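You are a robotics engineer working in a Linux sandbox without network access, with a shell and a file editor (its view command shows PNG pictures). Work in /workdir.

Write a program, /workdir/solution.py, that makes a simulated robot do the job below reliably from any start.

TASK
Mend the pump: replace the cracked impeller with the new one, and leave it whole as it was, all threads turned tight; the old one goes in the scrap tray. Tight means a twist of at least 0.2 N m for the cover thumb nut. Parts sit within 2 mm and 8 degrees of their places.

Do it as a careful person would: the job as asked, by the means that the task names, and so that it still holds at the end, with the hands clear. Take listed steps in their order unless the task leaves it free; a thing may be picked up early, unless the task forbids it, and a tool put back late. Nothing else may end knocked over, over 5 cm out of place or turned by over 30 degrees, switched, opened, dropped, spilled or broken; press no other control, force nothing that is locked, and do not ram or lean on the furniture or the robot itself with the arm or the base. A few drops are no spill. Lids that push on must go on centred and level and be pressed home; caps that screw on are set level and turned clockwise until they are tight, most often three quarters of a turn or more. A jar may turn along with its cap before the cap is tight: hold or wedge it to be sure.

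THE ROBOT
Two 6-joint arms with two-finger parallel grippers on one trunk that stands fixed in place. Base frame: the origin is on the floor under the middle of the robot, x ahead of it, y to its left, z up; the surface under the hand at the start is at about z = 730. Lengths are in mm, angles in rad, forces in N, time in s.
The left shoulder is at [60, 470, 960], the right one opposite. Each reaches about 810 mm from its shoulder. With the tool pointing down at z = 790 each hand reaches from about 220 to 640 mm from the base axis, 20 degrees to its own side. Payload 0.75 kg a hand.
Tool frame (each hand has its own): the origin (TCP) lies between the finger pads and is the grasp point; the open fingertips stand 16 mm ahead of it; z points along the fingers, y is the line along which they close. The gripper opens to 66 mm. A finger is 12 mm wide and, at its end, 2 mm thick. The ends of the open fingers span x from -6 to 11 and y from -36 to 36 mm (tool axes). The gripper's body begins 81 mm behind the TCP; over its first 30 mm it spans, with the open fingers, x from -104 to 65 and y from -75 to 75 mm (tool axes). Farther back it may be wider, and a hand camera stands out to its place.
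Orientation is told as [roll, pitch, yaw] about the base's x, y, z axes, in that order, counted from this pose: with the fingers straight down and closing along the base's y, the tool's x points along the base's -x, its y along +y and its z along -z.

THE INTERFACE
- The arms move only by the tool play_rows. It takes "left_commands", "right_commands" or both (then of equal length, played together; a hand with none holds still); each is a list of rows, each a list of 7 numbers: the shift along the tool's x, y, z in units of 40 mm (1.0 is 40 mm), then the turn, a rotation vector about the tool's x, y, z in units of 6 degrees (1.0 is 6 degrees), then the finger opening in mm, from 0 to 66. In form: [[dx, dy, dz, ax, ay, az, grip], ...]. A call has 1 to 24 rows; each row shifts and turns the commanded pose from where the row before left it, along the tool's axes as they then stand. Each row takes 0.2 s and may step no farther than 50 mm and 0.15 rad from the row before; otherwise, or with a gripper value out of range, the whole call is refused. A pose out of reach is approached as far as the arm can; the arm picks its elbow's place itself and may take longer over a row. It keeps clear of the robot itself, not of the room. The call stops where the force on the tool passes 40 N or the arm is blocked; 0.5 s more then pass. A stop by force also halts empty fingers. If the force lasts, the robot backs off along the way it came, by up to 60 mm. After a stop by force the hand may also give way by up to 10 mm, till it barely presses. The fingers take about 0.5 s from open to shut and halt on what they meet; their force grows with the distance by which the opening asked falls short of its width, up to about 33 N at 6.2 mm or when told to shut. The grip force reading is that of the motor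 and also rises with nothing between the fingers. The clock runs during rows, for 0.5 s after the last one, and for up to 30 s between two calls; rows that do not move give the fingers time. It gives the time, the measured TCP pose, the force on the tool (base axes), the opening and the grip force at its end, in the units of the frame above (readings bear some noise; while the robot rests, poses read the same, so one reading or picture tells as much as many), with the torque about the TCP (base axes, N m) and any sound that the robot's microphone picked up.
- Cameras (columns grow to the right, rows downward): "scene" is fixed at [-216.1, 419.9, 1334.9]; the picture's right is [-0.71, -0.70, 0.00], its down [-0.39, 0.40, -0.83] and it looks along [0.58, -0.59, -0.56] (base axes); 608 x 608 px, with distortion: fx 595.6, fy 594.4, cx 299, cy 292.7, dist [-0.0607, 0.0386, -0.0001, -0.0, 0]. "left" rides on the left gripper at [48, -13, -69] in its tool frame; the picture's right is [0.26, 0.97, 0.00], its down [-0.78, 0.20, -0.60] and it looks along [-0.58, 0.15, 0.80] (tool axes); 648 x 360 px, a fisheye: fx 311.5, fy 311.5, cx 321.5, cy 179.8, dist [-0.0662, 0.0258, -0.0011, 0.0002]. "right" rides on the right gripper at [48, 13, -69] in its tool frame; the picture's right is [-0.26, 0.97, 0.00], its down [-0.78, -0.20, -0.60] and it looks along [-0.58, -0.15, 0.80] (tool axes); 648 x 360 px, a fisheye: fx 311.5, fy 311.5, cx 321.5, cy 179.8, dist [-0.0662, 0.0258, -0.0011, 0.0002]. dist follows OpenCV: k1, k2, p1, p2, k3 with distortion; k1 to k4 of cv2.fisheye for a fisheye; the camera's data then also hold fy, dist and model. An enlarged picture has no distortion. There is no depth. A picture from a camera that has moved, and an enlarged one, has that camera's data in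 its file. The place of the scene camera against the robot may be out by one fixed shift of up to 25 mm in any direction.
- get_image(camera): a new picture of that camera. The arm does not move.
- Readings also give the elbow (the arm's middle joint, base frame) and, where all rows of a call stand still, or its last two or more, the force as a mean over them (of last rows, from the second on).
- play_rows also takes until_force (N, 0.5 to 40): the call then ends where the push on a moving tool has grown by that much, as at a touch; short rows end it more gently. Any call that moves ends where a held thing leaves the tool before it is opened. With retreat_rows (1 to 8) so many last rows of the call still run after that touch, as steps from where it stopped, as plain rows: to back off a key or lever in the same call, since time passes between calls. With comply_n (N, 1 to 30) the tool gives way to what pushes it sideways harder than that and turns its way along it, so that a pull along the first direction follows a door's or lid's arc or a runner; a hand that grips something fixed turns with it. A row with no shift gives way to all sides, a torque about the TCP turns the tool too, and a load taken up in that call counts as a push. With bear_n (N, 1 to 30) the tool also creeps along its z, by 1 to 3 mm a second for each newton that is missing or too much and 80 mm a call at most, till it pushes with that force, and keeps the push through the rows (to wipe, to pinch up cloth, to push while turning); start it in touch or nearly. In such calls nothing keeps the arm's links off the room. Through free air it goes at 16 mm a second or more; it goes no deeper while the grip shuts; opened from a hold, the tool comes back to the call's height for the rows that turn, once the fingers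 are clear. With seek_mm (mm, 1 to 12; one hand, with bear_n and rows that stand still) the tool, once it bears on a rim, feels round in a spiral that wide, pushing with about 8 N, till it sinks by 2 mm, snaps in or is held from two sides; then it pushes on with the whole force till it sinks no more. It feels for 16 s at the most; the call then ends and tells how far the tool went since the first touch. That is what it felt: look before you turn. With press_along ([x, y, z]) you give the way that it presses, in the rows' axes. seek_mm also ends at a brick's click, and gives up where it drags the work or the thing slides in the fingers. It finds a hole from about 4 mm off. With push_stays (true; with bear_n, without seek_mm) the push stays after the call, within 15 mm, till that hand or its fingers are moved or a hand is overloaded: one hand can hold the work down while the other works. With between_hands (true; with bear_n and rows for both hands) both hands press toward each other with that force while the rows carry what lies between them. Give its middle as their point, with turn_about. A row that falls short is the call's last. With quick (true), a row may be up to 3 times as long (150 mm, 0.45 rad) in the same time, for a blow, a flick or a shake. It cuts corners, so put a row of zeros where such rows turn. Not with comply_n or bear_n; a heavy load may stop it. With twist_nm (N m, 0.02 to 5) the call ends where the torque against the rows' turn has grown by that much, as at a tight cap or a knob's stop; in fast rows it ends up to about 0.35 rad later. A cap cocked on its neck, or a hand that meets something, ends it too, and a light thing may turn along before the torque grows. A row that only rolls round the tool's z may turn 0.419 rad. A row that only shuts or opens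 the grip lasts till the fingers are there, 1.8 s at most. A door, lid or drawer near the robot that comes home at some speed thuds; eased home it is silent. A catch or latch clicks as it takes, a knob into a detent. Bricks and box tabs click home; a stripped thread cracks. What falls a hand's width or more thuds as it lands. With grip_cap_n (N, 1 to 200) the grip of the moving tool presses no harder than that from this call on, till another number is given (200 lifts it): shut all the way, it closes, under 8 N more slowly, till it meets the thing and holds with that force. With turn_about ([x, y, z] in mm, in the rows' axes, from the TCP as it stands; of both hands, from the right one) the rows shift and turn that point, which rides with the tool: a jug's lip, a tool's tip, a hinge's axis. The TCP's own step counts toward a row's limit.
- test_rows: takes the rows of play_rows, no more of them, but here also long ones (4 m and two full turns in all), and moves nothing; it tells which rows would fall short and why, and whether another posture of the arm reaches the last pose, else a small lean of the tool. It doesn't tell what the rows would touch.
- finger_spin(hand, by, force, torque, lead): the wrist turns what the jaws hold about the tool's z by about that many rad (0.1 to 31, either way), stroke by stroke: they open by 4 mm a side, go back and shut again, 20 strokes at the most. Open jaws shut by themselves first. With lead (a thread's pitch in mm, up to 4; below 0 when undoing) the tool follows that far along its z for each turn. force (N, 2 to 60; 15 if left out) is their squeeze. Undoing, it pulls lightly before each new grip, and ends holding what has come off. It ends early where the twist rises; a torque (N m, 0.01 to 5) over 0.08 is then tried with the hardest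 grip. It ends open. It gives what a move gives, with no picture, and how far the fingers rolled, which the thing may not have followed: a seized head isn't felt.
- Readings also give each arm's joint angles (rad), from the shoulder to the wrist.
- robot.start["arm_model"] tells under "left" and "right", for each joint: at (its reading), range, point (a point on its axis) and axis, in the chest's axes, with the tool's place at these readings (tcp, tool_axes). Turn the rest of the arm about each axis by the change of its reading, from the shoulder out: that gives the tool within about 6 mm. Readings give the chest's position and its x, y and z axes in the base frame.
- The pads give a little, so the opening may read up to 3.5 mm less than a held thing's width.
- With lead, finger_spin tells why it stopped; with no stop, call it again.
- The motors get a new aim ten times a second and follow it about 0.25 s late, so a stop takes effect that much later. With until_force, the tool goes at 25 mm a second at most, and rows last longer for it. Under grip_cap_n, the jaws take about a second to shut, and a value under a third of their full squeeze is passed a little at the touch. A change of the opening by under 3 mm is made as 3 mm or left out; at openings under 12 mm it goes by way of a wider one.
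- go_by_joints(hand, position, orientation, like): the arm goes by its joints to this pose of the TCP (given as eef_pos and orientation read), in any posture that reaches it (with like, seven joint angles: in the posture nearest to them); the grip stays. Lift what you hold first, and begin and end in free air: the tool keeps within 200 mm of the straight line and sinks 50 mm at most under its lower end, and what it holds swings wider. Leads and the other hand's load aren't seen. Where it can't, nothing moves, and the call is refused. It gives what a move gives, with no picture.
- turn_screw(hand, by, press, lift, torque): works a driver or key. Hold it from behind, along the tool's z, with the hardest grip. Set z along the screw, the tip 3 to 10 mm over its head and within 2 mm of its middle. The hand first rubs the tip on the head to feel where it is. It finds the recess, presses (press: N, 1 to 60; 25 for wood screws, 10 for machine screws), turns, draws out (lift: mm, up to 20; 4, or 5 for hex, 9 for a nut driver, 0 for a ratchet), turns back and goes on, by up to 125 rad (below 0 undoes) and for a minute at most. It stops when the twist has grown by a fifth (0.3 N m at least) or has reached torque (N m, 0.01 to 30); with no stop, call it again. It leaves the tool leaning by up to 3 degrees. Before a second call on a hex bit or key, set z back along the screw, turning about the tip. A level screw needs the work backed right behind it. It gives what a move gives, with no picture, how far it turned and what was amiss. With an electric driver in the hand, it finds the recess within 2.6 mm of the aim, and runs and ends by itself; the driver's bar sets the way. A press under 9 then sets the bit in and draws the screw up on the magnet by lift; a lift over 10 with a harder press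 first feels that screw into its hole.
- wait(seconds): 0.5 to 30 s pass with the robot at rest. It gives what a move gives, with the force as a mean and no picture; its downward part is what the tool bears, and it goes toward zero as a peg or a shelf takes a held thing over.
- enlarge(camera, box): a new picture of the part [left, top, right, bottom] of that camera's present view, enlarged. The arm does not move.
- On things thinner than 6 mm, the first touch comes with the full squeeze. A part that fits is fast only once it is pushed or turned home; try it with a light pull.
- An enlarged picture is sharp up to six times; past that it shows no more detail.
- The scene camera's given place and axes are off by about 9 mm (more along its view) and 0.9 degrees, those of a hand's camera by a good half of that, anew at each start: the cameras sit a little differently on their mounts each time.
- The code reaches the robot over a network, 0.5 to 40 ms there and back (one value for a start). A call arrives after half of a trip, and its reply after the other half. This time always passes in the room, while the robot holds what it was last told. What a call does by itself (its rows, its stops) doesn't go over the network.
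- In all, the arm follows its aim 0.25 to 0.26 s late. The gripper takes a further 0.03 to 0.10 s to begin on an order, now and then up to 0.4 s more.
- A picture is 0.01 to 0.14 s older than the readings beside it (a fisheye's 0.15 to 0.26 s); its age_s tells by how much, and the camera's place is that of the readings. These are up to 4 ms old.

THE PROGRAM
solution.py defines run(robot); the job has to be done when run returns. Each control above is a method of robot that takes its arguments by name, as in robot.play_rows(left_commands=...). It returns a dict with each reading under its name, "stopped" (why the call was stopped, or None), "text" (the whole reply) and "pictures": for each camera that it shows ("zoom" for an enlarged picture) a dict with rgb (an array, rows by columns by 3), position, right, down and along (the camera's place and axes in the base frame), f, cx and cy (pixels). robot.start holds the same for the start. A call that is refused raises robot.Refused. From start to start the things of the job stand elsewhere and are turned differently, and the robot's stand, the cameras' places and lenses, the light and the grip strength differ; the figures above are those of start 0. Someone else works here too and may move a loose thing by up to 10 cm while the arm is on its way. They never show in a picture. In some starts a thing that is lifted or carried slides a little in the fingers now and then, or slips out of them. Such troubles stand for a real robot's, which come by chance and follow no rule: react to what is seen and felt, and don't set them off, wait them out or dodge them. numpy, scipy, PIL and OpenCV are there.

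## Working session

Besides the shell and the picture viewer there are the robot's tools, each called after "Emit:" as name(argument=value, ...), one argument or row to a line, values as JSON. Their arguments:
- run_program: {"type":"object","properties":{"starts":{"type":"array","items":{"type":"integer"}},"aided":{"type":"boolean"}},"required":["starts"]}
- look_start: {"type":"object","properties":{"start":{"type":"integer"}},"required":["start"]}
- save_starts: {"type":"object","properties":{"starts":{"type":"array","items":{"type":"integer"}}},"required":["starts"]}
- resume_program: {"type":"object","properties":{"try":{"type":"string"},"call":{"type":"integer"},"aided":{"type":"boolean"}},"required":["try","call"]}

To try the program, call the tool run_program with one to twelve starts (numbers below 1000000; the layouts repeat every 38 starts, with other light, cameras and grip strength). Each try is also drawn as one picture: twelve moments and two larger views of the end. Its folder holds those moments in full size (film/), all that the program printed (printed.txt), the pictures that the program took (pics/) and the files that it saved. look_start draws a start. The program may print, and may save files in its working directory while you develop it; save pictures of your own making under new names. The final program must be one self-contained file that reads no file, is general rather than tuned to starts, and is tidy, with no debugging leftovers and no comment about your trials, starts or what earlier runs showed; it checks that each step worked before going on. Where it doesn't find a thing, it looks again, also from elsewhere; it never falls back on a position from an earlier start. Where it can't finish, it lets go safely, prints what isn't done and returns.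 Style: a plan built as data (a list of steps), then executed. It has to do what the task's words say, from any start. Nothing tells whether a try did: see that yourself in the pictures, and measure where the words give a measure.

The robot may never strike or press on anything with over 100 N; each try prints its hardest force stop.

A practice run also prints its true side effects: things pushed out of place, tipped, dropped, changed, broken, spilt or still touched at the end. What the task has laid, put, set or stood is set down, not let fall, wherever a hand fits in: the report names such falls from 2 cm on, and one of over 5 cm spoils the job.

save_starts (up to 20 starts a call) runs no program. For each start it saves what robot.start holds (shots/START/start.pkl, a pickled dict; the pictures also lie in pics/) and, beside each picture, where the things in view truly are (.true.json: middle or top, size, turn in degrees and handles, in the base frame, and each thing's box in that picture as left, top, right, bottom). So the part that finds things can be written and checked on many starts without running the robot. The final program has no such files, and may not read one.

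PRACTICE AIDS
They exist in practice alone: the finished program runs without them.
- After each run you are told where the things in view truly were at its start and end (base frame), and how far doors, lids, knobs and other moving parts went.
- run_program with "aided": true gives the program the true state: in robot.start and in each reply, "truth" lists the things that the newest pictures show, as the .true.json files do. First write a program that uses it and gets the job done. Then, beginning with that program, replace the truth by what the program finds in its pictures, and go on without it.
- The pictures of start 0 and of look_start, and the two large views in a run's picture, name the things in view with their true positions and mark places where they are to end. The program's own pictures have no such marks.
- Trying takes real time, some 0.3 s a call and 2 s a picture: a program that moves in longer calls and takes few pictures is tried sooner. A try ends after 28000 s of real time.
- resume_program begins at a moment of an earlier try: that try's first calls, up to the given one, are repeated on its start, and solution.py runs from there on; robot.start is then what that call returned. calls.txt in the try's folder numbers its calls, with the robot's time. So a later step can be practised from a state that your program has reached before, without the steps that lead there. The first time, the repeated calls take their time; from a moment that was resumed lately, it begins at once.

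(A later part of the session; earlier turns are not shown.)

View /workdir/v/a.png

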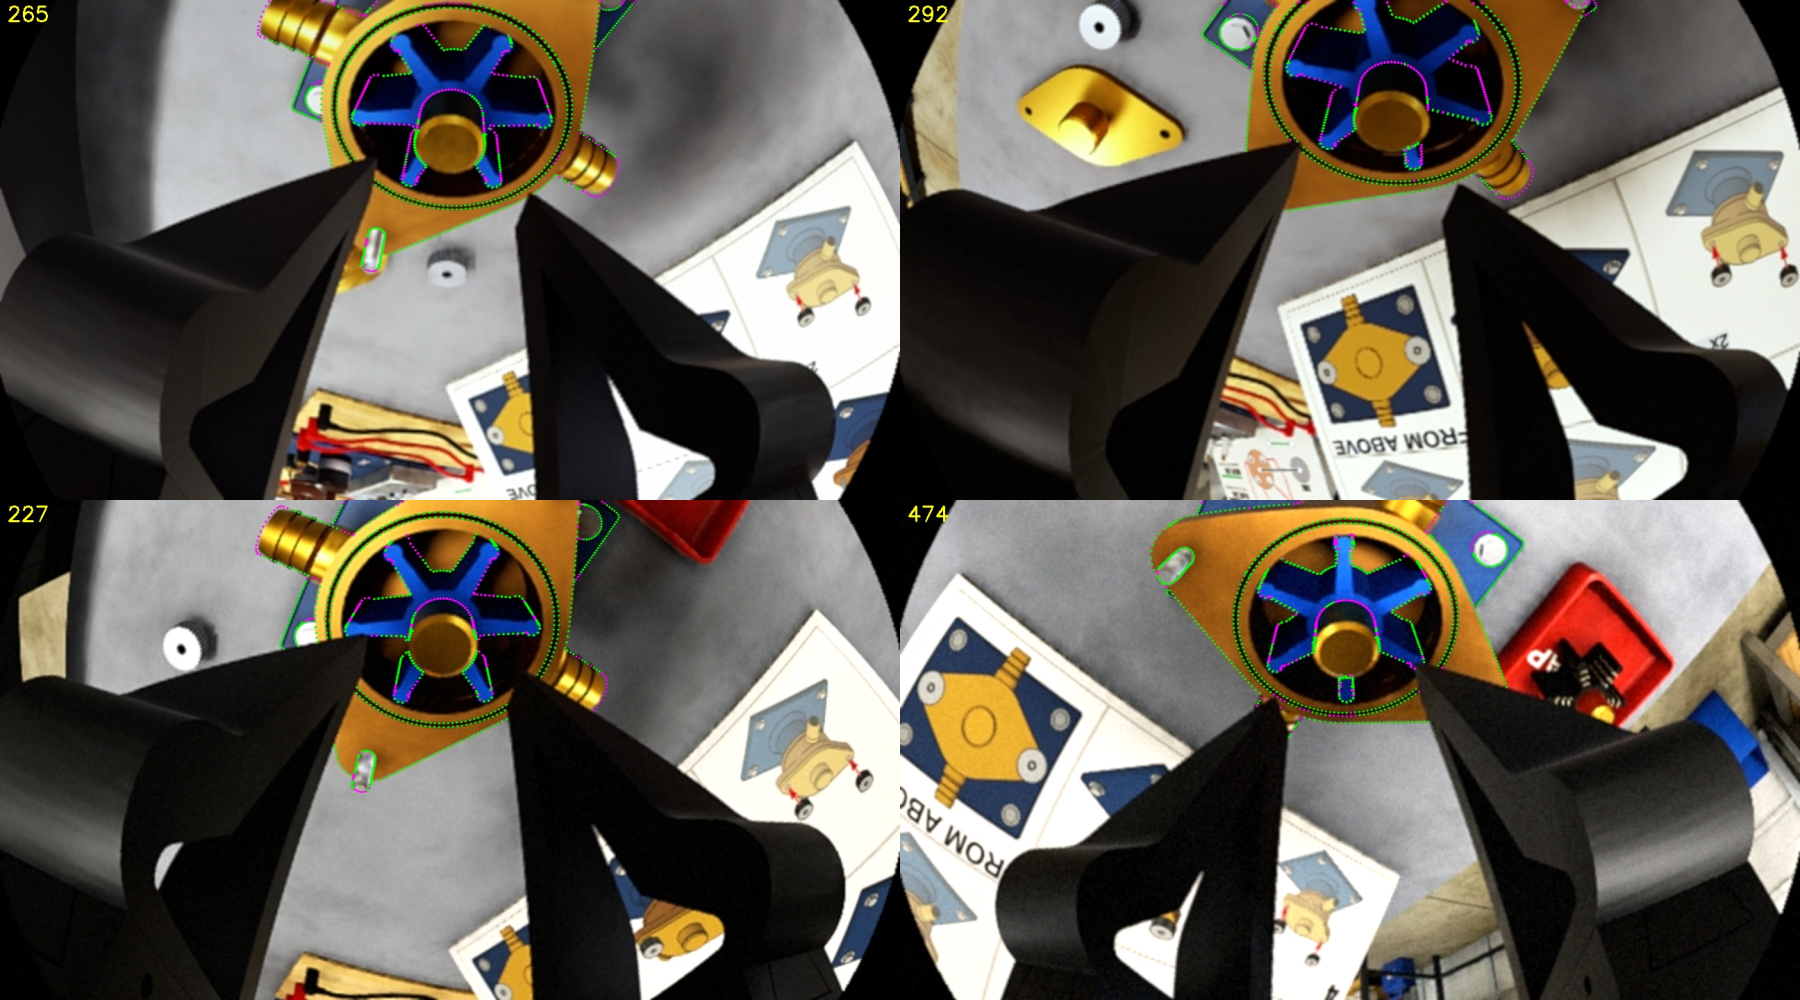

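```bash
cd /workdir && wc -l src/*.py && cat src/a_geom.py src/b_shapes.py
```

```text
   87 src/a_geom.py
   85 src/b_shapes.py
  208 src/c_pics.py
  158 src/d_models.py
  269 src/e_arm.py
  231 src/f_scene.py
  341 src/g_job.py
   46 src/h_plan.py
 1425 total
import copy
from contextlib import suppress
from dataclasses import dataclass

import cv2
import numpy as np
from scipy.ndimage import gaussian_filter1d
from scipy.spatial import ConvexHull
from scipy.spatial.transform import Rotation

# ---------------------------------------------------------------- poses

UP = np.array([0.0, 0.0, 1.0])
FINGERS_DOWN = np.diag([-1.0, 1.0, -1.0])


def turn(vector):
    return Rotation.from_rotvec(vector).as_matrix()


def turn_of(matrix):
    return Rotation.from_matrix(matrix[:3, :3]).as_rotvec()


def frame(place=(0, 0, 0), axes=None):
    pose = np.eye(4)
    pose[:3, 3] = place
    if axes is not None:
        pose[:3, :3] = axes
    return pose


def upright(place, yaw=0.0):
    return frame(place, turn(UP * yaw))


def nudge(six):
    """The pose that shifts by six[:3] and turns by six[3:]."""
    return frame(six[:3], turn(six[3:]))


def six_of(pose):
    return np.r_[pose[:3, 3], turn_of(pose)]


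def inv(pose):
    return frame(-pose[:3, :3].T @ pose[:3, 3], pose[:3, :3].T)


def carry(pose, points):
    return np.asarray(points, float) @ pose[:3, :3].T + pose[:3, 3]


def raised(pose, height):
    return frame(UP * height) @ pose


def unit(v):
    return v / (np.linalg.norm(v, axis=-1, keepdims=True) + 1e-12)


def yaw_of(pose):
    return np.arctan2(pose[1, 0] - pose[0, 1], pose[0, 0] + pose[1, 1])


def tilt_of(pose):
    return np.arccos(np.clip(pose[2, 2], -1, 1))


def wrap(angle, period=2 * np.pi):
    return (angle + period / 2) % period - period / 2


def spread(mm, degrees):
    """Standard deviations of a pose, from one or three lengths and angles."""
    return np.r_[np.broadcast_to(mm, 3), np.radians(np.broadcast_to(degrees, 3))]


def pointing_down(place, yaw, lean=0.0):
    """A tool pose with the fingers down, or leaning forward about their closing line."""
    return frame(place, turn(UP * yaw) @ turn([0, -lean, 0]) @ FINGERS_DOWN)


def wrist_of(tool):
    return tool[..., :3, 3] - 200 * tool[..., :3, 2]


# ---------------------------------------------------------------- shapes

# Steel looks grey, a mirror may look like anything, and shade is darker than what is round it.
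GREY, BRASS, BLUE, RED, DARK, STEEL, MIRROR, SHADE = range(8)


def circle(radius, at=(0, 0), sides=32):
    angles = (np.arange(sides) + 0.5) * 2 * np.pi / sides
    return np.c_[np.cos(angles), np.sin(angles)] * radius + at


def hull(*outlines):
    points = np.vstack(outlines)
    return points[ConvexHull(points).vertices]


def oblong(half_x, half_y, radius):
    return hull(*[circle(radius, (sx * (half_x - radius), sy * (half_y - radius)), 12)
                  for sx in (-1, 1) for sy in (-1, 1)])


class Solid:
    """A convex solid between two outlines, with points sampled along its edges."""

    def __init__(self, colour, outline, low, high, top=None, pose=np.eye(4), sure=1.0, step=1.5, bore=None):
        """sure: the weight of its edges; bore: the radius and floor of a hole down the z axis."""
        count = len(outline)
        a = carry(pose, np.c_[outline, np.full(count, low)])
        b = carry(pose, np.c_[outline if top is None else top, np.full(count, high)])
        a2, b2 = np.roll(a, -1, 0), np.roll(b, -1, 0)
        sides = unit(np.cross(a2 - a, b - a))
        lid = np.tile(pose[:3, 2], (count, 1))
        self.colour, self.bore = colour, bore
        self.normals = np.vstack([sides, lid[0], -lid[0]])
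        self.offsets = np.sum(self.normals * np.vstack([a, b[0], a[0]]), 1)
        edges = zip(np.vstack([a, b, a]), np.vstack([a2, b2, b]), np.vstack([sides] * 3),
                    np.vstack([-lid, lid, np.roll(sides, 1, 0)]))
        samples = []
        for start, end, face1, face2 in edges:
            length = np.linalg.norm(end - start)
            n = max(1, round(length / step))
            for k in range(n):
                samples.append(np.r_[start + (end - start) * (k + 0.5) / n, (end - start) / length,
                                     face1, face2, sure * length / n / step])
        self.samples = np.array(samples)

    def cast(self, origin, rays):
        """The distance along each ray to this solid (infinite where it misses)."""
        slope = rays @ self.normals.T
        slope[np.abs(slope) < 1e-9] = 1e-9
        reach = (self.offsets - self.normals @ origin) / slope
        enter = np.where(slope < 0, reach, -np.inf).max(1)
        leave = np.where(slope > 0, reach, np.inf).min(1)
        if self.bore:
            radius, floor = self.bore
            a, b, c = np.sum(rays[:, :2] ** 2, 1) + 1e-9, rays[:, :2] @ origin[:2], origin[:2] @ origin[:2]
            half = np.sqrt(np.maximum(b * b - a * (c - radius ** 2), 0)) / a
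            beyond = np.minimum(half - b / a, (floor - origin[2]) / np.minimum(rays[:, 2], -1e-9))
            enter = np.where(np.abs(enter + b / a) < half, beyond, enter)
        return np.where((enter < leave) & (enter > 0), enter, np.inf)


def placed(solids, pose):
    """Copies of solids, moved (or squashed) by a matrix."""
    copies, back = [copy.copy(solid) for solid in solids], np.linalg.inv(pose)[:3, :3]
    for solid in copies:
        points, ways, face1, face2, sure = np.split(solid.samples, [3, 6, 9, 12], 1)
        solid.samples = np.c_[carry(pose, points), ways @ pose[:3, :3].T, unit(face1 @ back), unit(face2 @ back), sure]
        solid.normals = solid.normals @ back
        solid.offsets = solid.offsets + solid.normals @ pose[:3, 3]
    return copies


def cast(bodies, rays):
    """Distance to, and colour of, what rays from a camera meet among (solids, pose) pairs."""
    distance, colour = np.full(len(rays), np.inf), np.full(len(rays), GREY)
    for solids, pose in bodies:
        origin, local = inv(pose)[:3, 3], rays @ pose[:3, :3]
        for solid in solids:
            hit = solid.cast(origin, local)
            colour[hit < distance] = solid.colour
            distance = np.minimum(distance, hit)
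    return distance, colour
```

```bash
cd /workdir && cat src/c_pics.py src/d_models.py
```

```text
# ---------------------------------------------------------------- pictures


def ramp(x, low, high):
    return np.clip((x - low) / (high - low), 0, 1)


class Picture:
    """A white-balanced picture, its lens, and how much each pixel shows of each colour."""

    def __init__(self, data):
        self.pose = frame(data["position"], Rotation.from_matrix(
            np.c_[data["right"], data["down"], data["along"]]).as_matrix())
        self.focal = np.array([data["f"], data.get("fy", data["f"])])
        self.centre = np.array([data["cx"], data["cy"]]) - 0.5
        self.size = np.array(data["rgb"].shape[1::-1])
        self.slants = np.linspace(0, 1.35, 1400)
        k = data.get("dist", np.zeros(4))
        if data.get("model") == "fisheye":
            self.radii = self.slants * np.polyval([k[3], k[2], k[1], k[0], 1], self.slants ** 2)
        else:
            self.radii = np.tan(self.slants) * np.polyval([k[1], k[0], 1], np.tan(self.slants) ** 2)
        self.rgb = self.balance(data["rgb"].astype(np.float32))
        r, g, b = np.moveaxis(cv2.GaussianBlur(self.rgb, (0, 0), 0.7), 2, 0)
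        top = np.maximum(np.maximum(r, g), b)
        red = ramp((r - g) / (top + 0.1), 0.42, 0.58) * ramp((g - b) / (top + 0.1), 0.25, 0.12)
        brass = ramp((np.minimum(r, g) - b) / (top + 0.1), 0.12, 0.3) * (1 - red)
        blue = ramp((b - r) / (top + 0.1), 0.12, 0.3)
        plain = np.clip(1 - red - brass - blue, 0, 1)
        dark = plain * ramp(top, 0.42, 0.22)
        shade = ramp(top / (cv2.dilate(top, np.ones((19, 19))) + 0.01), 0.9, 0.5)
        self.colours = np.dstack([plain - dark, brass, blue, red, dark, plain - dark, plain - dark, shade])
        self.blurred = cv2.GaussianBlur(self.colours, (0, 0), 1.5)
        self.has_pump = self.has_load = False

    @staticmethod
    def balance(rgb):
        """Scale the channels so that the commonest near-grey, the bench, becomes 1."""
        pixels = cv2.blur(rgb, (5, 5))[::4, ::4].reshape(-1, 3) + 1
        top = pixels.max(1)
        pixels = pixels[(top > 70) & (top < 250) & (pixels.min(1) > 0.68 * top)]
        if len(pixels) < 50:
            return rgb / 180
        tints = np.log(pixels[:, [0, 2]] / pixels[:, [1]])
        votes, red, blue = np.histogram2d(*tints.T, 40, [[-0.4, 0.4]] * 2)
        i, j = np.unravel_index(cv2.GaussianBlur(votes, (0, 0), 1.5).argmax(), votes.shape)
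        near = np.linalg.norm(tints - [red[i] + 0.01, blue[j] + 0.01], axis=1) < 0.08
        return rgb / np.median(pixels[near], 0).astype(np.float32)

    def project(self, points):
        """Pixels of points given in the camera's frame."""
        aside = np.linalg.norm(points[..., :2], axis=-1, keepdims=True) + 1e-9
        radius = np.interp(np.arctan2(aside, points[..., 2:]), self.slants, self.radii)
        return points[..., :2] / aside * radius * self.focal + self.centre

    def rays(self, pixels):
        flat = (np.asarray(pixels, float) - self.centre) / self.focal
        radius = np.linalg.norm(flat, axis=-1, keepdims=True) + 1e-9
        slant = np.interp(radius, self.radii, self.slants)
        return np.concatenate([flat / radius * np.sin(slant), np.cos(slant)], -1)

    def shows(self, pixels, margin=3):
        inside = np.all((pixels >= margin) & (pixels <= self.size - 1 - margin), -1)
        return inside & (np.linalg.norm((pixels - self.centre) / self.focal, axis=-1) < 1.02)

    @staticmethod
    def read(image, pixels):
        """Values of an image at a rows-by-columns grid of pixels."""
        pixels = pixels.astype(np.float32)
        return cv2.remap(image, pixels[..., 0], pixels[..., 1], cv2.INTER_LINEAR, None, cv2.BORDER_REPLICATE)


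class Outline:
    """The edges of a body that a picture should show, with the colours on their two sides."""

    def __init__(self, picture, solids, pose, others=()):
        samples = np.vstack([solid.samples for solid in solids])
        points = carry(pose, samples[:, :3])
        sight = unit(points) @ pose[:3, :3]
        front1, front2 = (np.sum(samples[:, k:k + 3] * sight, 1) < 0 for k in (6, 9))
        crease = np.sum(samples[:, 6:9] * samples[:, 9:12], 1) < 0.8
        keep = ((front1 != front2) | (front1 & crease)) & (samples[:, 12] > 0)
        keep &= picture.shows(picture.project(points), -40)
        samples, points = samples[keep], points[keep]
        pixels = picture.project(points)
        along = picture.project(points + 0.1 * samples[:, 3:6] @ pose[:3, :3].T) - pixels
        normals = unit(along) @ [[0, 1], [-1, 0]]
        bodies = [(solids, pose), *others]
        open_view = cast(bodies, unit(points))[0] > np.linalg.norm(points, axis=1) - 0.4
        inner, outer = (cast(bodies, picture.rays(pixels + side * normals))[1] for side in (-1.5, 1.5))
        keep = open_view & (inner != outer)
        self.points, self.pixels, self.normals = samples[keep, :3], pixels[keep], normals[keep]
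        self.inner, self.outer = inner[keep], outer[keep]
        self.weights = np.minimum(np.linalg.norm(along[keep], axis=1) * 5, 1) * samples[keep, 12]

    def evidence(self, picture, pixels, reach):
        """How well each place across each edge looks like that edge."""
        offsets = np.arange(-reach - 4, reach + 4.1, 0.5)
        lines = pixels[:, None] + offsets[:, None] * self.normals[:, None]
        aside = self.normals[:, None] @ [[0, 1], [-1, 0]]
        profile = sum(picture.read(picture.rgb, lines + k * aside) for k in (-1, 0, 1)) / 3
        slope = np.linalg.norm(gaussian_filter1d(profile, 1.6, 1, order=1), axis=2)
        colours, rows = picture.read(picture.colours, lines), np.arange(len(pixels))
        contrast = colours[rows, :, self.inner] - colours[rows, :, self.outer]
        contrast = gaussian_filter1d(contrast, 1.5, 1)
        match = np.clip((contrast[:, :-8] - contrast[:, 8:])[:, 4:-4] / 1.2, 0, 1)
        low, high = np.minimum(self.inner, self.outer), np.maximum(self.inner, self.outer)
        vague = (high == MIRROR) | ((high == STEEL) & (low == GREY))
        match[vague] = 0.5 + match[vague] / 2
        return offsets[8:-8], slope[:, 8:-8], match * picture.shows(lines[:, 8:-8])

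    def find(self, picture, pixels, reach):
        """The offset across each edge at which the picture shows it, and how clearly."""
        offsets, slope, match = self.evidence(picture, pixels, reach)
        left, mid, right = slope[:, :-2], slope[:, 1:-1], slope[:, 2:]
        clear = np.sqrt(np.minimum(mid / 0.08, 1)) * match[:, 1:-1] * ((mid >= left) & (mid > right))
        best = (clear * mid ** 0.3 * np.exp(-0.7 * (offsets[1:-1] / reach) ** 2)).argmax(1)
        left, mid, right, clear = (a[np.arange(len(best)), best] for a in (left, mid, right, clear))
        return offsets[1:-1][best] + 0.25 * np.clip((right - left) / (2 * mid - left - right + 1e-9), -1, 1), clear


def slid(picture, solids, pose, others=(), radius=60):
    """How well a body's colours can be laid on the picture's by swinging it about the camera, and that pose."""
    edges = Outline(picture, solids, pose, others)
    shown = picture.shows(edges.pixels)
    if not shown.any():
        return 0.0, pose
    steps = np.arange(-radius, radius + 1, 2.0)
    shifts = np.stack(np.meshgrid(steps, steps), -1).reshape(-1, 2)
    rows, score = np.arange(len(edges.pixels)), 0
    for side in (-1, 1):
        pixels = (edges.pixels + side * 3 * edges.normals)[:, None] + shifts
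        seen = picture.read(picture.blurred, pixels)
        score = score - side * (seen[rows, :, edges.inner] - seen[rows, :, edges.outer]) * picture.shows(pixels)
    score = edges.weights @ np.clip(score, 0, 2) / (edges.weights.sum() + 20)
    middle = edges.pixels[shown].mean(0)
    swing = np.cross(picture.rays(middle), picture.rays(middle + shifts[score.argmax()]))
    return score.max(), frame(axes=turn(swing)) @ pose


def plan_view(picture, camera, places, height, colour):
    """How much of a colour the picture shows at a grid of places on a level, and where it shows them at all."""
    pixels = picture.project(carry(inv(camera), places + UP * height))
    shown = picture.shows(pixels).astype(np.float32)
    return picture.read(np.ascontiguousarray(picture.colours[..., colour]), pixels) * shown, shown


def likely_places(picture, camera, marks, middle, half, count=4):
    """Places round a middle, the likeliest first, where rings of colour lie as a thing's marks say."""
    x, y = (np.arange(-h, h + 1, 2.0) for h in half)
    places = np.stack(np.meshgrid(x, y, [0.0], indexing="ij"), -1)[:, :, 0] + middle
    fault = 0
    for colour, height, inner, outer, least, most in marks:
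        layer, shown = plan_view(picture, camera, places, height, colour)
        steps = np.arange(-(outer // 2), outer // 2 + 1) * 2
        radii = np.hypot(*np.meshgrid(steps, steps))
        ring = np.float32((radii >= inner) & (radii <= outer))
        layer, shown = (cv2.filter2D(image, -1, ring / ring.sum()) for image in (layer, shown))
        share = layer / (shown + 1e-3)
        fault = fault + np.maximum(least - share, 0) + np.maximum(share - most, 0) + np.maximum(0.5 - shown, 0)
    size, found = marks[0][3], []
    score = cv2.GaussianBlur(np.exp(-6 * fault), (0, 0), size / 8 + 0.3)
    while len(found) < count and score.max() > 0.08:
        found.append(places[np.unravel_index(score.argmax(), score.shape)])
        score[np.linalg.norm(places - found[-1], axis=2) < size + 15] = 0
    return found


class Fit:
    """The pose of a body in a camera's frame that best lays its edges on the picture's."""

    def __init__(self, picture, solids, guess, doubt, others=(), about=np.eye(4), reaches=(8, 5, 3, 2), start=None):
        """doubt: how far the guess may be out, along the axes of the frame about (body's frame)."""
        self.pose, self.support, self.seen = guess if start is None else start, 0.0, 0.0
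        prior = self.information = np.linalg.inv(doubt if doubt.ndim == 2 else np.diag(doubt ** 2))
        six = six_of(inv(guess @ about) @ self.pose @ about)

        def moved(change):
            return guess @ about @ nudge(change) @ inv(about)

        for reach in reaches:
            edges = self.edges = Outline(picture, solids, self.pose, others)
            if len(edges.points) < 5:
                break
            offsets, clear = edges.find(picture, edges.pixels, reach)
            targets = np.sum(edges.pixels * edges.normals, 1) + offsets

            def across(change):
                return np.sum(picture.project(carry(moved(change), edges.points)) * edges.normals, 1)

            now = across(six)
            slopes = np.stack([(across(six + step) - now) / step.sum() for step in np.diag(spread(0.01, 0.01))], 1)
            change = np.zeros(6)
            for scale in np.geomspace(reach, max(reach / 5, 0.6), 8):
                misses = targets - now - slopes @ change
                weights = edges.weights * clear / (1 + (misses / scale) ** 2) ** 2 / max(scale, 1.5) ** 2
                self.information = prior + slopes.T @ (weights[:, None] * slopes)
                change = np.linalg.solve(self.information, slopes.T @ (weights * (targets - now)) - prior @ six)
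            six = six + change
            self.pose = moved(six)
            self.misses, self.clear = misses, clear
            self.seen = np.sum(edges.weights * picture.shows(edges.pixels))
            self.support = np.sum(edges.weights * (clear > 0.25) * (np.abs(misses) < 1.2)) / max(self.seen, 1)
        self.doubt = np.linalg.inv(self.information)
        self.good = self.support > 0.45 and self.seen > 30
        self.sure = self.support > 0.58 and self.seen > 55


# ---------------------------------------------------------------- the parts

BENCH = 730.0
STUD_Y = 54.0
SHAFT_Z = 52.0
FLANGE_Z = 80.0
LOZENGE = hull(circle(38, sides=64), circle(11, (0, STUD_Y)), circle(11, (0, -STUD_Y)))


def spot(colour, radius, height, at=(0, 0), **options):
    """A flat disc, such as a hole seen from above."""
    return Solid(colour, circle(radius, at, 48 if radius > 10 else 16), height - 0.01, height, **options)


def make_pump():
    bore = (30, SHAFT_Z - 0.5)
    solids = [Solid(BLUE, oblong(55.7, 71, 2.5), 0, 3.3),
              Solid(BLUE, circle(24), 3, 45, sure=0),
              Solid(BRASS, circle(37.9, sides=48), 45, 72, sure=0.5, bore=bore),
              Solid(BRASS, LOZENGE, 70.4, FLANGE_Z, bore=bore),
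              spot(SHADE, 34.8, FLANGE_Z + 0.02, bore=bore), spot(BRASS, 33.3, FLANGE_Z + 0.04, bore=bore)]
    for side in (-1, 1):
        port = frame((0, 0, 60.5), turn([0, side * np.pi / 2, 0]))
        solids += [Solid(BRASS, circle(9.1, sides=16), 30, 65.3, pose=port, sure=0.3),
                   Solid(STEEL, circle(3, (0, side * STUD_Y), 12), FLANGE_Z, 95, sure=0.5, step=0.7),
                   Solid(STEEL, circle(8.5, (side * 41.4, 56.5), 20), 3, 7.7),
                   Solid(STEEL, circle(8.5, (side * 41.4, -56.5), 20), 3, 7.7)]
    return solids


def make_cover():
    return [Solid(BRASS, LOZENGE, 0, 5), Solid(BRASS, circle(15), 5, 20.5),
            *[spot(MIRROR, 3.7, 5.02, (0, side * STUD_Y), step=0.7) for side in (-1, 1)]]


def make_nut():
    return [Solid(MIRROR, circle(13), 4.7, 14, step=1), Solid(MIRROR, circle(6, sides=8), 0, 4.7, sure=0),
            spot(SHADE, 3.2, 14.02, step=0.5)]


def make_impeller(colour):
    solids = [Solid(colour, circle(11.5), 0, 27.5), Solid(BRASS, circle(9), 27.5, 42.7, step=1),
              Solid(BRASS, circle(9), 42.7, 44, circle(7.6), step=1)]
    blade = np.array([[10, -2.7], [26, -1.6], [26, 1.6], [10, 2.7]])
    for k in range(6):
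        pose = upright((0, 0, 0), (k + 0.5) * np.pi / 3)
        solids += [Solid(colour, outline, 0, 27.5, pose=pose) for outline in (blade, circle(2.5, (26.5, 0), 10))]
    return solids


def make_tray():
    return [Solid(RED, oblong(57.5, 47.5, 6), 0, 22, oblong(60, 50, 6))]


def make_fingers(opening):
    fingers = []
    for side in (-1, 1):
        def section(back, front, inner, outer):
            low, high = np.sort(side * (opening / 2 + np.array([inner, outer])))
            return np.array([[back, low], [front, low], [front, high], [back, high]])

        knuckle = section(-11.9, 15, 2.8, 14.6)
        tip = Solid(DARK, knuckle, -15, 16, section(-1.25, 8.75, 0, 1.5), step=0.7)
        tip.samples[tip.samples[:, 2] < -10, 12] = 0
        fingers += [tip, Solid(DARK, section(-20, 22, 4, 32), -50, -15, knuckle, sure=0, step=50),
                    Solid(DARK, section(-22, 26, 8, 44), -81, -50, section(-20, 22, 4, 32), sure=0, step=50)]
    return fingers


@dataclass(eq=False)
class Seat:
    place: tuple            # of the part's foot, in the pump's frame
    entry: float            # how far above that the part first meets its guide
    rest: float             # how far above that it comes to rest, before any screwing
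    period: float           # the turn after which the part fits the same


@dataclass(eq=False)
class Thing:
    name: str
    solids: list
    marks: list             # rings that give it away: colour, height, inner and outer radius, least and most share
    bulk: list              # rounded boxes that it fills: half length, half width, corner radius, height
    period: float           # the turn after which it looks the same, or 0 if it is round
    width: float = 0.0      # of what the fingers take it by
    waist: float = 0.0      # the height at which they take it
    pad: tuple = (2.5, 0, 11)   # the point of the tool that goes there
    grip_force: float = 200.0
    soft: bool = False
    seat: Seat = None       # where it belongs in the pump
    seated: bool = False
    lost: bool = True       # whether pose is only where to begin looking
    pose: np.ndarray = None
    undone: float = 0.0     # how far a nut is turned back from tight

    def __str__(self):
        return self.name

    @property
    def points(self):
        points = np.vstack([solid.samples[:, :3] for solid in self.solids])
        return points[::len(points) // 60]

    def hold(self, yaw, lean):
        """Its pose in the frame of a tool that takes it; a leaning tool is raised by the dip of its fingertips."""
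        return frame(self.pad) @ inv(pointing_down(UP * (self.waist + 7 * np.sin(lean)), yaw, lean))


def impeller(name, colour, grip_force):
    marks = [(BRASS, 44, 0, 6, 0.6, 1), (colour, 20, 13, 28, 0.35, 1), (colour, 14, 42, 50, 0, 0.25),
             (BRASS, 44, 20, 36, 0, 0.15)]
    return Thing(name, make_impeller(colour), marks, [(29, 29, 29, 28), (9, 9, 9, 44)], np.pi / 3, 18, 35,
                 grip_force=grip_force, soft=True, seat=Seat((0, 0, SHAFT_Z), 28, 0, np.pi / 3))


def thumb_nut(name, side):
    marks = [(SHADE, 14, 0, 2, 0.6, 1), (SHADE, 14, 6, 10, 0, 0.15), (GREY, 14, 6, 10, 0.4, 1)]
    return Thing(name, make_nut(), marks, [(13, 13, 13, 14)], 0, 26, 6.8, (0.4, 0, 11),
                 seat=Seat((0, side * STUD_Y, FLANGE_Z + 5), 11, 6, np.pi / 6))


def pump_cover():
    marks = [(BRASS, 5, 0, 34, 0.85, 1), (BRASS, 5, 72, 84, 0, 0.1), (BLUE, 3, 0, 60, 0, 0.1)]
    bulk = [(38, 38, 38, 5), (22, 65, 22, 5), (15, 15, 15, 21)]
    return Thing("cover", make_cover(), marks, bulk, np.pi, 30, 12.3, seat=Seat((0, 0, FLANGE_Z), 16, 0, 2 * np.pi))


def pump_body():
    marks = [(BRASS, 83, 0, 34, 0.85, 1), (BLUE, 3, 0, 60, 0.15, 1), (BRASS, 70, 80, 96, 0, 0.05)]
    bulk = [(56, 71, 3, 8), (66, 10, 1, 70), (38, 38, 38, 101), (22, 67, 22, 101)]
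    return Thing("pump", make_pump(), marks, bulk, np.pi)


def scrap_tray():
    marks = [(RED, 10, 0, 42, 0.7, 1), (RED, 12, 88, 100, 0, 0.05)]
    return Thing("scrap tray", make_tray(), marks, [(60, 50, 6, 22)], np.pi)


def gap(points, pose, bulk):
    """The least distance from points (along their last axis but one) to the rounded boxes of a bulk."""
    x, y, z = np.moveaxis(carry(inv(pose), points), -1, 0)
    gaps = []
    for half_x, half_y, radius, height in bulk:
        dx, dy = np.abs(x) - half_x + radius, np.abs(y) - half_y + radius
        aside = np.hypot(np.maximum(dx, 0), np.maximum(dy, 0)) + np.minimum(np.maximum(dx, dy), 0) - radius
        gaps.append(np.maximum(aside, z - height).min(-1))
    return np.min(gaps, 0)


def hand_points(opening):
    """Points that outline a hand, in its tool frame."""
    z = np.linspace(16, -81, 11)
    back, front, out = (np.interp(-z, [-16, 15, 45, 81], values)
                        for values in ([-1, -12, -20, -30], [9, 15, 22, 30], [1.5, 15, 33, 44]))
    half = [np.c_[x, opening / 2 + out * share, z] for x in (back, front) for share in (1, 0.3)]
    half.append([(30, 75, -81), (-30, 75, -81), (45, 30, -56), (72, 30, -60), (72, 0, -60), (-65, 25, -95),
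                 (-104, 25, -95)])
    return np.vstack([*half, np.vstack(half) * (1, -1, 1)])
```

```bash
cd /workdir && cat src/e_arm.py
```

```text
# ---------------------------------------------------------------- the arms

MOVING_JOINTS = [0, 1, 3, 4, 5, 6]
SHOULDER = 1
LAGS = np.array([[-4, -35, -5, -3, -4, -3], [4, 10, 11, 3, 3, 3]]) / 1000   # by joint, turning either way
FULL_STRETCH = 594.0
FULL_ROLL = 2.8
NEGLIGIBLE = np.array([0.6, 1.5, 1.5, 1.5, 1.5, 3]) / 1000


class Trouble(Exception):
    """A step didn't work."""


class Moved(Trouble):
    """A thing has turned up in another place."""


class Arm:
    """One arm: its kinematics, what its camera has shown of their errors, and its moves."""

    def __init__(self, robot, name):
        self.robot, self.name = robot, name
        model, chest = robot.start["arm_model"][name], np.array(robot.start["chest position"])
        self.rest = np.array(model["at"])[MOVING_JOINTS]
        self.pivots = np.array(model["point"])[MOVING_JOINTS] + chest
        self.axes = unit(np.array(model["axis"])[MOVING_JOINTS])
        self.tool = frame(model["tcp"] + chest, Rotation.from_matrix(np.transpose(model["tool_axes"])).as_matrix())
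        self.lags, self.grip, self.held, self.hold = LAGS.copy(), 66.0, None, None
        self.note(robot.start)
        self.command = self.seen_from = self.reading
        self.mount = inv(self.reading) @ Picture(robot.start["pictures"][name]).pose
        self.errors = np.zeros(18)
        self.doubt = np.diag(np.r_[np.radians([0.4, 0.7, 0.7, 2, 2, 3]), spread(7, 0.4), spread(0.5, 0.3)] ** 2)

    def note(self, reply):
        self.reply = reply
        axes = Rotation.from_euler("xyz", reply[self.name + "_orientation"]).as_matrix() @ FINGERS_DOWN
        self.reading = frame(reply[self.name + "_eef_pos"], axes)
        self.joints = self.solve(self.reading, np.array(reply[self.name + "_joint angles"])[MOVING_JOINTS])
        self.opening = reply[self.name + "_opening"]
        self.twist = reply[self.name + "_moment"][2]
        self.pinch = reply[self.name + "_finger_force"]
        return reply

    def forward(self, joints):
        """The tool's pose at these joint angles, and its Jacobian."""
        pose, axes, pivots = np.eye(4), [], []
        for axis, pivot, turned in zip(self.axes, self.pivots, turn(self.axes * (joints - self.rest)[:, None])):
            axes.append(pose[:3, :3] @ axis)
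            pivots.append(carry(pose, pivot))
            pose = pose @ frame(pivot - turned @ pivot, turned)
        pose = pose @ self.tool
        return pose, np.c_[np.cross(axes, pose[:3, 3] - pivots), axes].T

    def solve(self, goal, joints):
        for _ in range(40):
            pose, jacobian = self.forward(joints)
            step = np.linalg.solve(jacobian, np.r_[goal[:3, 3] - pose[:3, 3], turn_of(goal @ inv(pose))])
            joints = joints + step * min(1, 0.3 / (np.abs(step).max() + 1e-12))
            joints[2] = max(joints[2], 0.2)
            if np.abs(step).max() < 1e-6:
                break
        return joints

    def true_pose(self, joints, errors=None):
        """Where the tool really is: errors are joint offsets, a shift of the base, and a local rest."""
        errors = self.errors if errors is None else errors
        return nudge(errors[6:12]) @ self.forward(joints + errors[:6])[0] @ nudge(errors[12:])

    def true_joints(self, goal, near=None):
        if near is None:
            hand = np.sign(self.axes[0, 2])
            near = np.array([hand * self.azimuth(wrist_of(goal)), 0.5, 1.2, 0, 1.4, -hand * self.roll(goal)])
        return self.solve(inv(self.base) @ goal @ inv(nudge(self.errors[12:])), near + self.errors[:6]) - self.errors[:6]

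    @property
    def base(self):
        return nudge(self.errors[6:12])

    @property
    def pose(self):
        return self.true_pose(self.joints)

    @property
    def camera(self):
        return self.pose @ self.mount

    @property
    def lag(self):
        """How far each joint's command lies beyond the joint."""
        return self.solve(self.command, self.joints) - self.joints

    @property
    def shoulder(self):
        return carry(self.base, self.pivots[SHOULDER])

    def azimuth(self, place):
        away = place - self.shoulder
        return np.arctan2(away[..., 1], away[..., 0])

    def stretch(self, tool):
        """How far the wrist has to be from the shoulder."""
        return np.linalg.norm(wrist_of(tool) - self.shoulder, axis=-1)

    def roll(self, tool):
        """How far the hand is turned from looking straight away from the shoulder."""
        return wrap(np.arctan2(-tool[..., 0, 1], tool[..., 1, 1]) - self.azimuth(wrist_of(tool)))

    def reaches(self, tool):
        return (self.stretch(tool) <= FULL_STRETCH) & (np.abs(self.roll(tool)) <= FULL_ROLL + 0.01)

    def eased(self, tool):
        """The pose, drawn in toward the shoulder as far as the arm needs."""
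        away = wrist_of(tool) - self.shoulder
        excess = np.hypot(*away[:2]) - np.sqrt((FULL_STRETCH - 4) ** 2 - away[2] ** 2)
        return frame(-max(excess, 0) * unit(away * (1, 1, 0))) @ tool

    # ---- seeing

    def look(self):
        """A picture, once the arm has come to rest. The local part of its errors fades with travel."""
        self.note(self.robot.wait(seconds=0.5))
        gone = six_of(inv(self.seen_from) @ self.reading)
        kept = np.exp(-(np.linalg.norm(gone[:3]) + 100 * np.linalg.norm(gone[3:]) + 10) / 150)
        fade = np.r_[np.ones(12), np.full(6, kept)]
        self.seen_from, self.errors = self.reading, self.errors * fade
        fresh = np.r_[np.zeros(12), spread(0.7, 0.25) ** 2] * (1 - fade ** 2)
        self.doubt = self.doubt * np.outer(fade, fade) + np.diag(fresh)
        return Picture(self.robot.get_image(camera=self.name)["pictures"][self.name])

    def fingers(self):
        """The fingers as a body in the camera's frame."""
        return make_fingers(self.opening), inv(self.mount)

    def load(self):
        """The held thing as a body in the camera's frame; a soft one is squashed along the closing line."""
        share = min((self.opening + 0.5 + self.pinch / 28) / self.held.width, 1) if self.held.soft else 1
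        squash = inv(self.hold) @ np.diag([1, share, 1, 1]) @ self.hold
        return placed(self.held.solids, squash), inv(self.mount) @ self.hold

    def find_mount(self, picture):
        """Place the camera on the hand by the fingers in its picture."""
        solids, guess = self.fingers()
        shifts = [(x, y, z) for x, y in ((0, 0), (-5, -5), (-5, 5), (5, -5), (5, 5)) for z in (-14, 0, 14)]
        fit = max((Fit(picture, solids, guess, spread(6, 0.4), (), inv(guess), (30, 20, 10, 5, 3, 2), frame(shift) @ guess)
                   for shift in shifts), key=lambda fit: fit.support)
        say('mount', self.name, fit.support, inv(fit.pose)[:3, 3])  #D
        if fit.support > 0.68:
            self.mount = inv(fit.pose)
        return fit.support > 0.68

    def sight(self, picture, solids, pose, others, play=np.zeros(6), start=None):
        """Fit a body that has this much play about a pose; also give the errors and doubt that would follow."""
        guess = inv(self.camera) @ pose
        slopes = np.stack([six_of(inv(self.true_pose(self.joints, self.errors + step) @ self.mount @ guess) @ pose)
                           for step in np.eye(18) * 1e-4], 1) / 1e-4
        doubt = slopes @ self.doubt @ slopes.T + np.diag(play ** 2)
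        if start is None and np.trace(doubt[:3, :3]) > 4 ** 2:
            start = slid(picture, solids, guess, others, 50)[1]
        fit = Fit(picture, solids, guess, doubt, others, start=start,
                  reaches=(8, 5, 3, 2) if start is None else (14, 10, 8, 5, 3, 2))
        gain = self.doubt @ slopes.T @ np.linalg.inv(doubt)
        fit.lesson = (self.errors + gain @ six_of(inv(guess) @ fit.pose),
                      self.doubt - gain @ (doubt - fit.doubt) @ gain.T)
        return fit

    def learn(self, fit):
        """Correct the arm's errors by a sighting, and tell where the body is."""
        self.errors, self.doubt = fit.lesson
        return self.camera @ fit.pose

    # ---- moving

    def play(self, poses, grips=None, **options):
        """Command these poses, a row each."""
        for k in range(0, len(poses), 24):
            rows = []
            for n, pose in enumerate(poses[k:k + 24], k):
                step = six_of(inv(self.command) @ pose)
                self.command, self.grip = pose, float(grips[n]) if grips else self.grip
                rows.append([*np.round(step / spread(40, 6), 6).tolist(), self.grip])
            reply = self.note(self.robot.play_rows(**{self.name + "_commands": rows}, **options))
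            if reply["stopped"] or "out of reach" in reply["text"]:
                say('STOP', reply["stopped"] or reply["text"][-420:-150])  #D
                self.command = self.reading
                raise Trouble(reply["stopped"] or "a pose is out of reach")

    def line(self, start, end, stride=40):
        """Poses on a straight way between two sets of joint angles."""
        a, b = self.forward(start)[0], self.forward(end)[0]
        count = int(max(np.linalg.norm(b[:3, 3] - a[:3, 3]) / stride, np.linalg.norm(turn_of(inv(a) @ b)) / 0.14)) + 1
        while True:
            poses = [frame(a[:3, 3] + (b[:3, 3] - a[:3, 3]) * k, self.forward(start + (end - start) * k)[0][:3, :3])
                     for k in np.linspace(0, 1, count + 1)]
            if all(np.linalg.norm(turn_of(inv(p) @ q)) < 0.145 for p, q in zip(poses, poses[1:])):
                return poses[1:]
            count += 1

    def shift(self, change, stride=40, eager=1.0, free=True, **options):
        """Change the joints by so much along a straight line, first taking up their friction."""
        before, lag, ways = self.joints, self.lag, (change > 0).astype(int)
        short = self.lags[ways, range(6)] - lag
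        taut = before + lag + eager * short * (short * change > 0 if eager < 1 else change != 0)
        poses = self.line(before + lag, taut) + self.line(taut, taut + change, stride)
        self.play(poses + poses[-1:], **options)
        if free:
            surprise = (self.lag - self.lags[ways, range(6)]) * ((self.joints - before) * np.sign(change) > 0.004)
            self.lags += 0.45 * np.clip(surprise, -0.02, 0.02)
            self.lags[ways, range(6)] += 0.2 * np.clip(surprise, -0.02, 0.02)
            self.lags = np.clip(self.lags, LAGS - 0.06, LAGS + 0.06)

    def step(self, goal, **options):
        if self.stretch(goal) > FULL_STRETCH + 7:
            raise Trouble("a pose is out of reach")
        change = self.true_joints(goal) - self.joints
        self.shift(np.where(np.abs(change) < NEGLIGIBLE, 0, change), **options)

    def miss(self, goal, point):
        """How far a point of the tool, and the tool's turn, are from the goal's."""
        return np.r_[carry(goal, point) - carry(self.pose, point), turn_of(goal @ inv(self.pose))]

    def settle(self, goal, within, point=(0, 0, 12), short=0.0):
        """Trim the pose, by the joints that follow best, till it is within these bounds of the goal.

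        With short, it stays so far above the goal, on the arc along which the shoulder alone would sink it.
        """
        for count in range(7):
            miss, jacobian = self.miss(goal, point), self.forward(self.joints)[1]
            jacobian[:3] += np.cross(jacobian[3:].T, self.pose[:3, :3] @ point).T
            if short:
                arc = jacobian[:, SHOULDER] / jacobian[2, SHOULDER] * (1, 1, 0, 1, 1, 1)
                miss, jacobian = miss - arc * miss[2] + np.r_[UP * short, 0, 0, 0], jacobian - np.outer(arc, jacobian[2])
            if np.all(np.abs(miss) < within) or count == 6:
                say('   settled', count, miss[:3], np.degrees(miss[3:]))  #D
                return
            for joints in ([0, 2, 3, 4, 5], [0, 1, 2, 3, 4, 5]):
                change, part = np.zeros(6), jacobian[:, joints] / within[:, None]
                change[joints] = np.linalg.solve(part.T @ part + 200 * np.eye(len(joints)), part.T @ (miss / within))
                if np.all(np.abs(miss - jacobian @ change) < 0.6 * within):
                    break
            self.shift(np.where(np.abs(change) < NEGLIGIBLE / 2, 0, 0.8 * change), eager=0.6)

    def sink(self, depth):
        """Go down by the shoulder alone; friction keeps the other joints as they were trimmed."""
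        self.shift(-depth / self.forward(self.joints)[1][2, SHOULDER] * np.eye(6)[SHOULDER], stride=2, free=False)

    def squeeze(self, opening, **options):
        """Take the tension out of the joints, then move the fingers."""
        poses = self.line(self.joints + self.lag, self.joints + self.lags.mean(0))
        self.play(poses + poses[-1:], [self.grip] * len(poses) + [opening], **options)

    @property
    def empty(self):
        return self.opening < 4

    def swing(self, centre, angle):
        """Turn the hand about the upright through a point."""
        if self.pose[2, 2] < -np.cos(0.06):
            count = int(abs(angle) / 0.41) + 1
            return self.play([self.command @ upright((0, 0, 0), -angle * (k + 1) / count) for k in range(count)])
        count = int(abs(angle) / 0.13) + 1
        joints, lag, poses = self.joints, self.lag, []
        for k in range(count):
            goal = upright(centre, angle * (k + 1) / count) @ frame(-centre) @ self.pose
            change = self.true_joints(goal, joints) - joints
            joints, lag = joints + change, np.clip(lag + 3 * change, *self.lags)
            poses.append(self.forward(joints + lag)[0])
        self.play(poses)
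```

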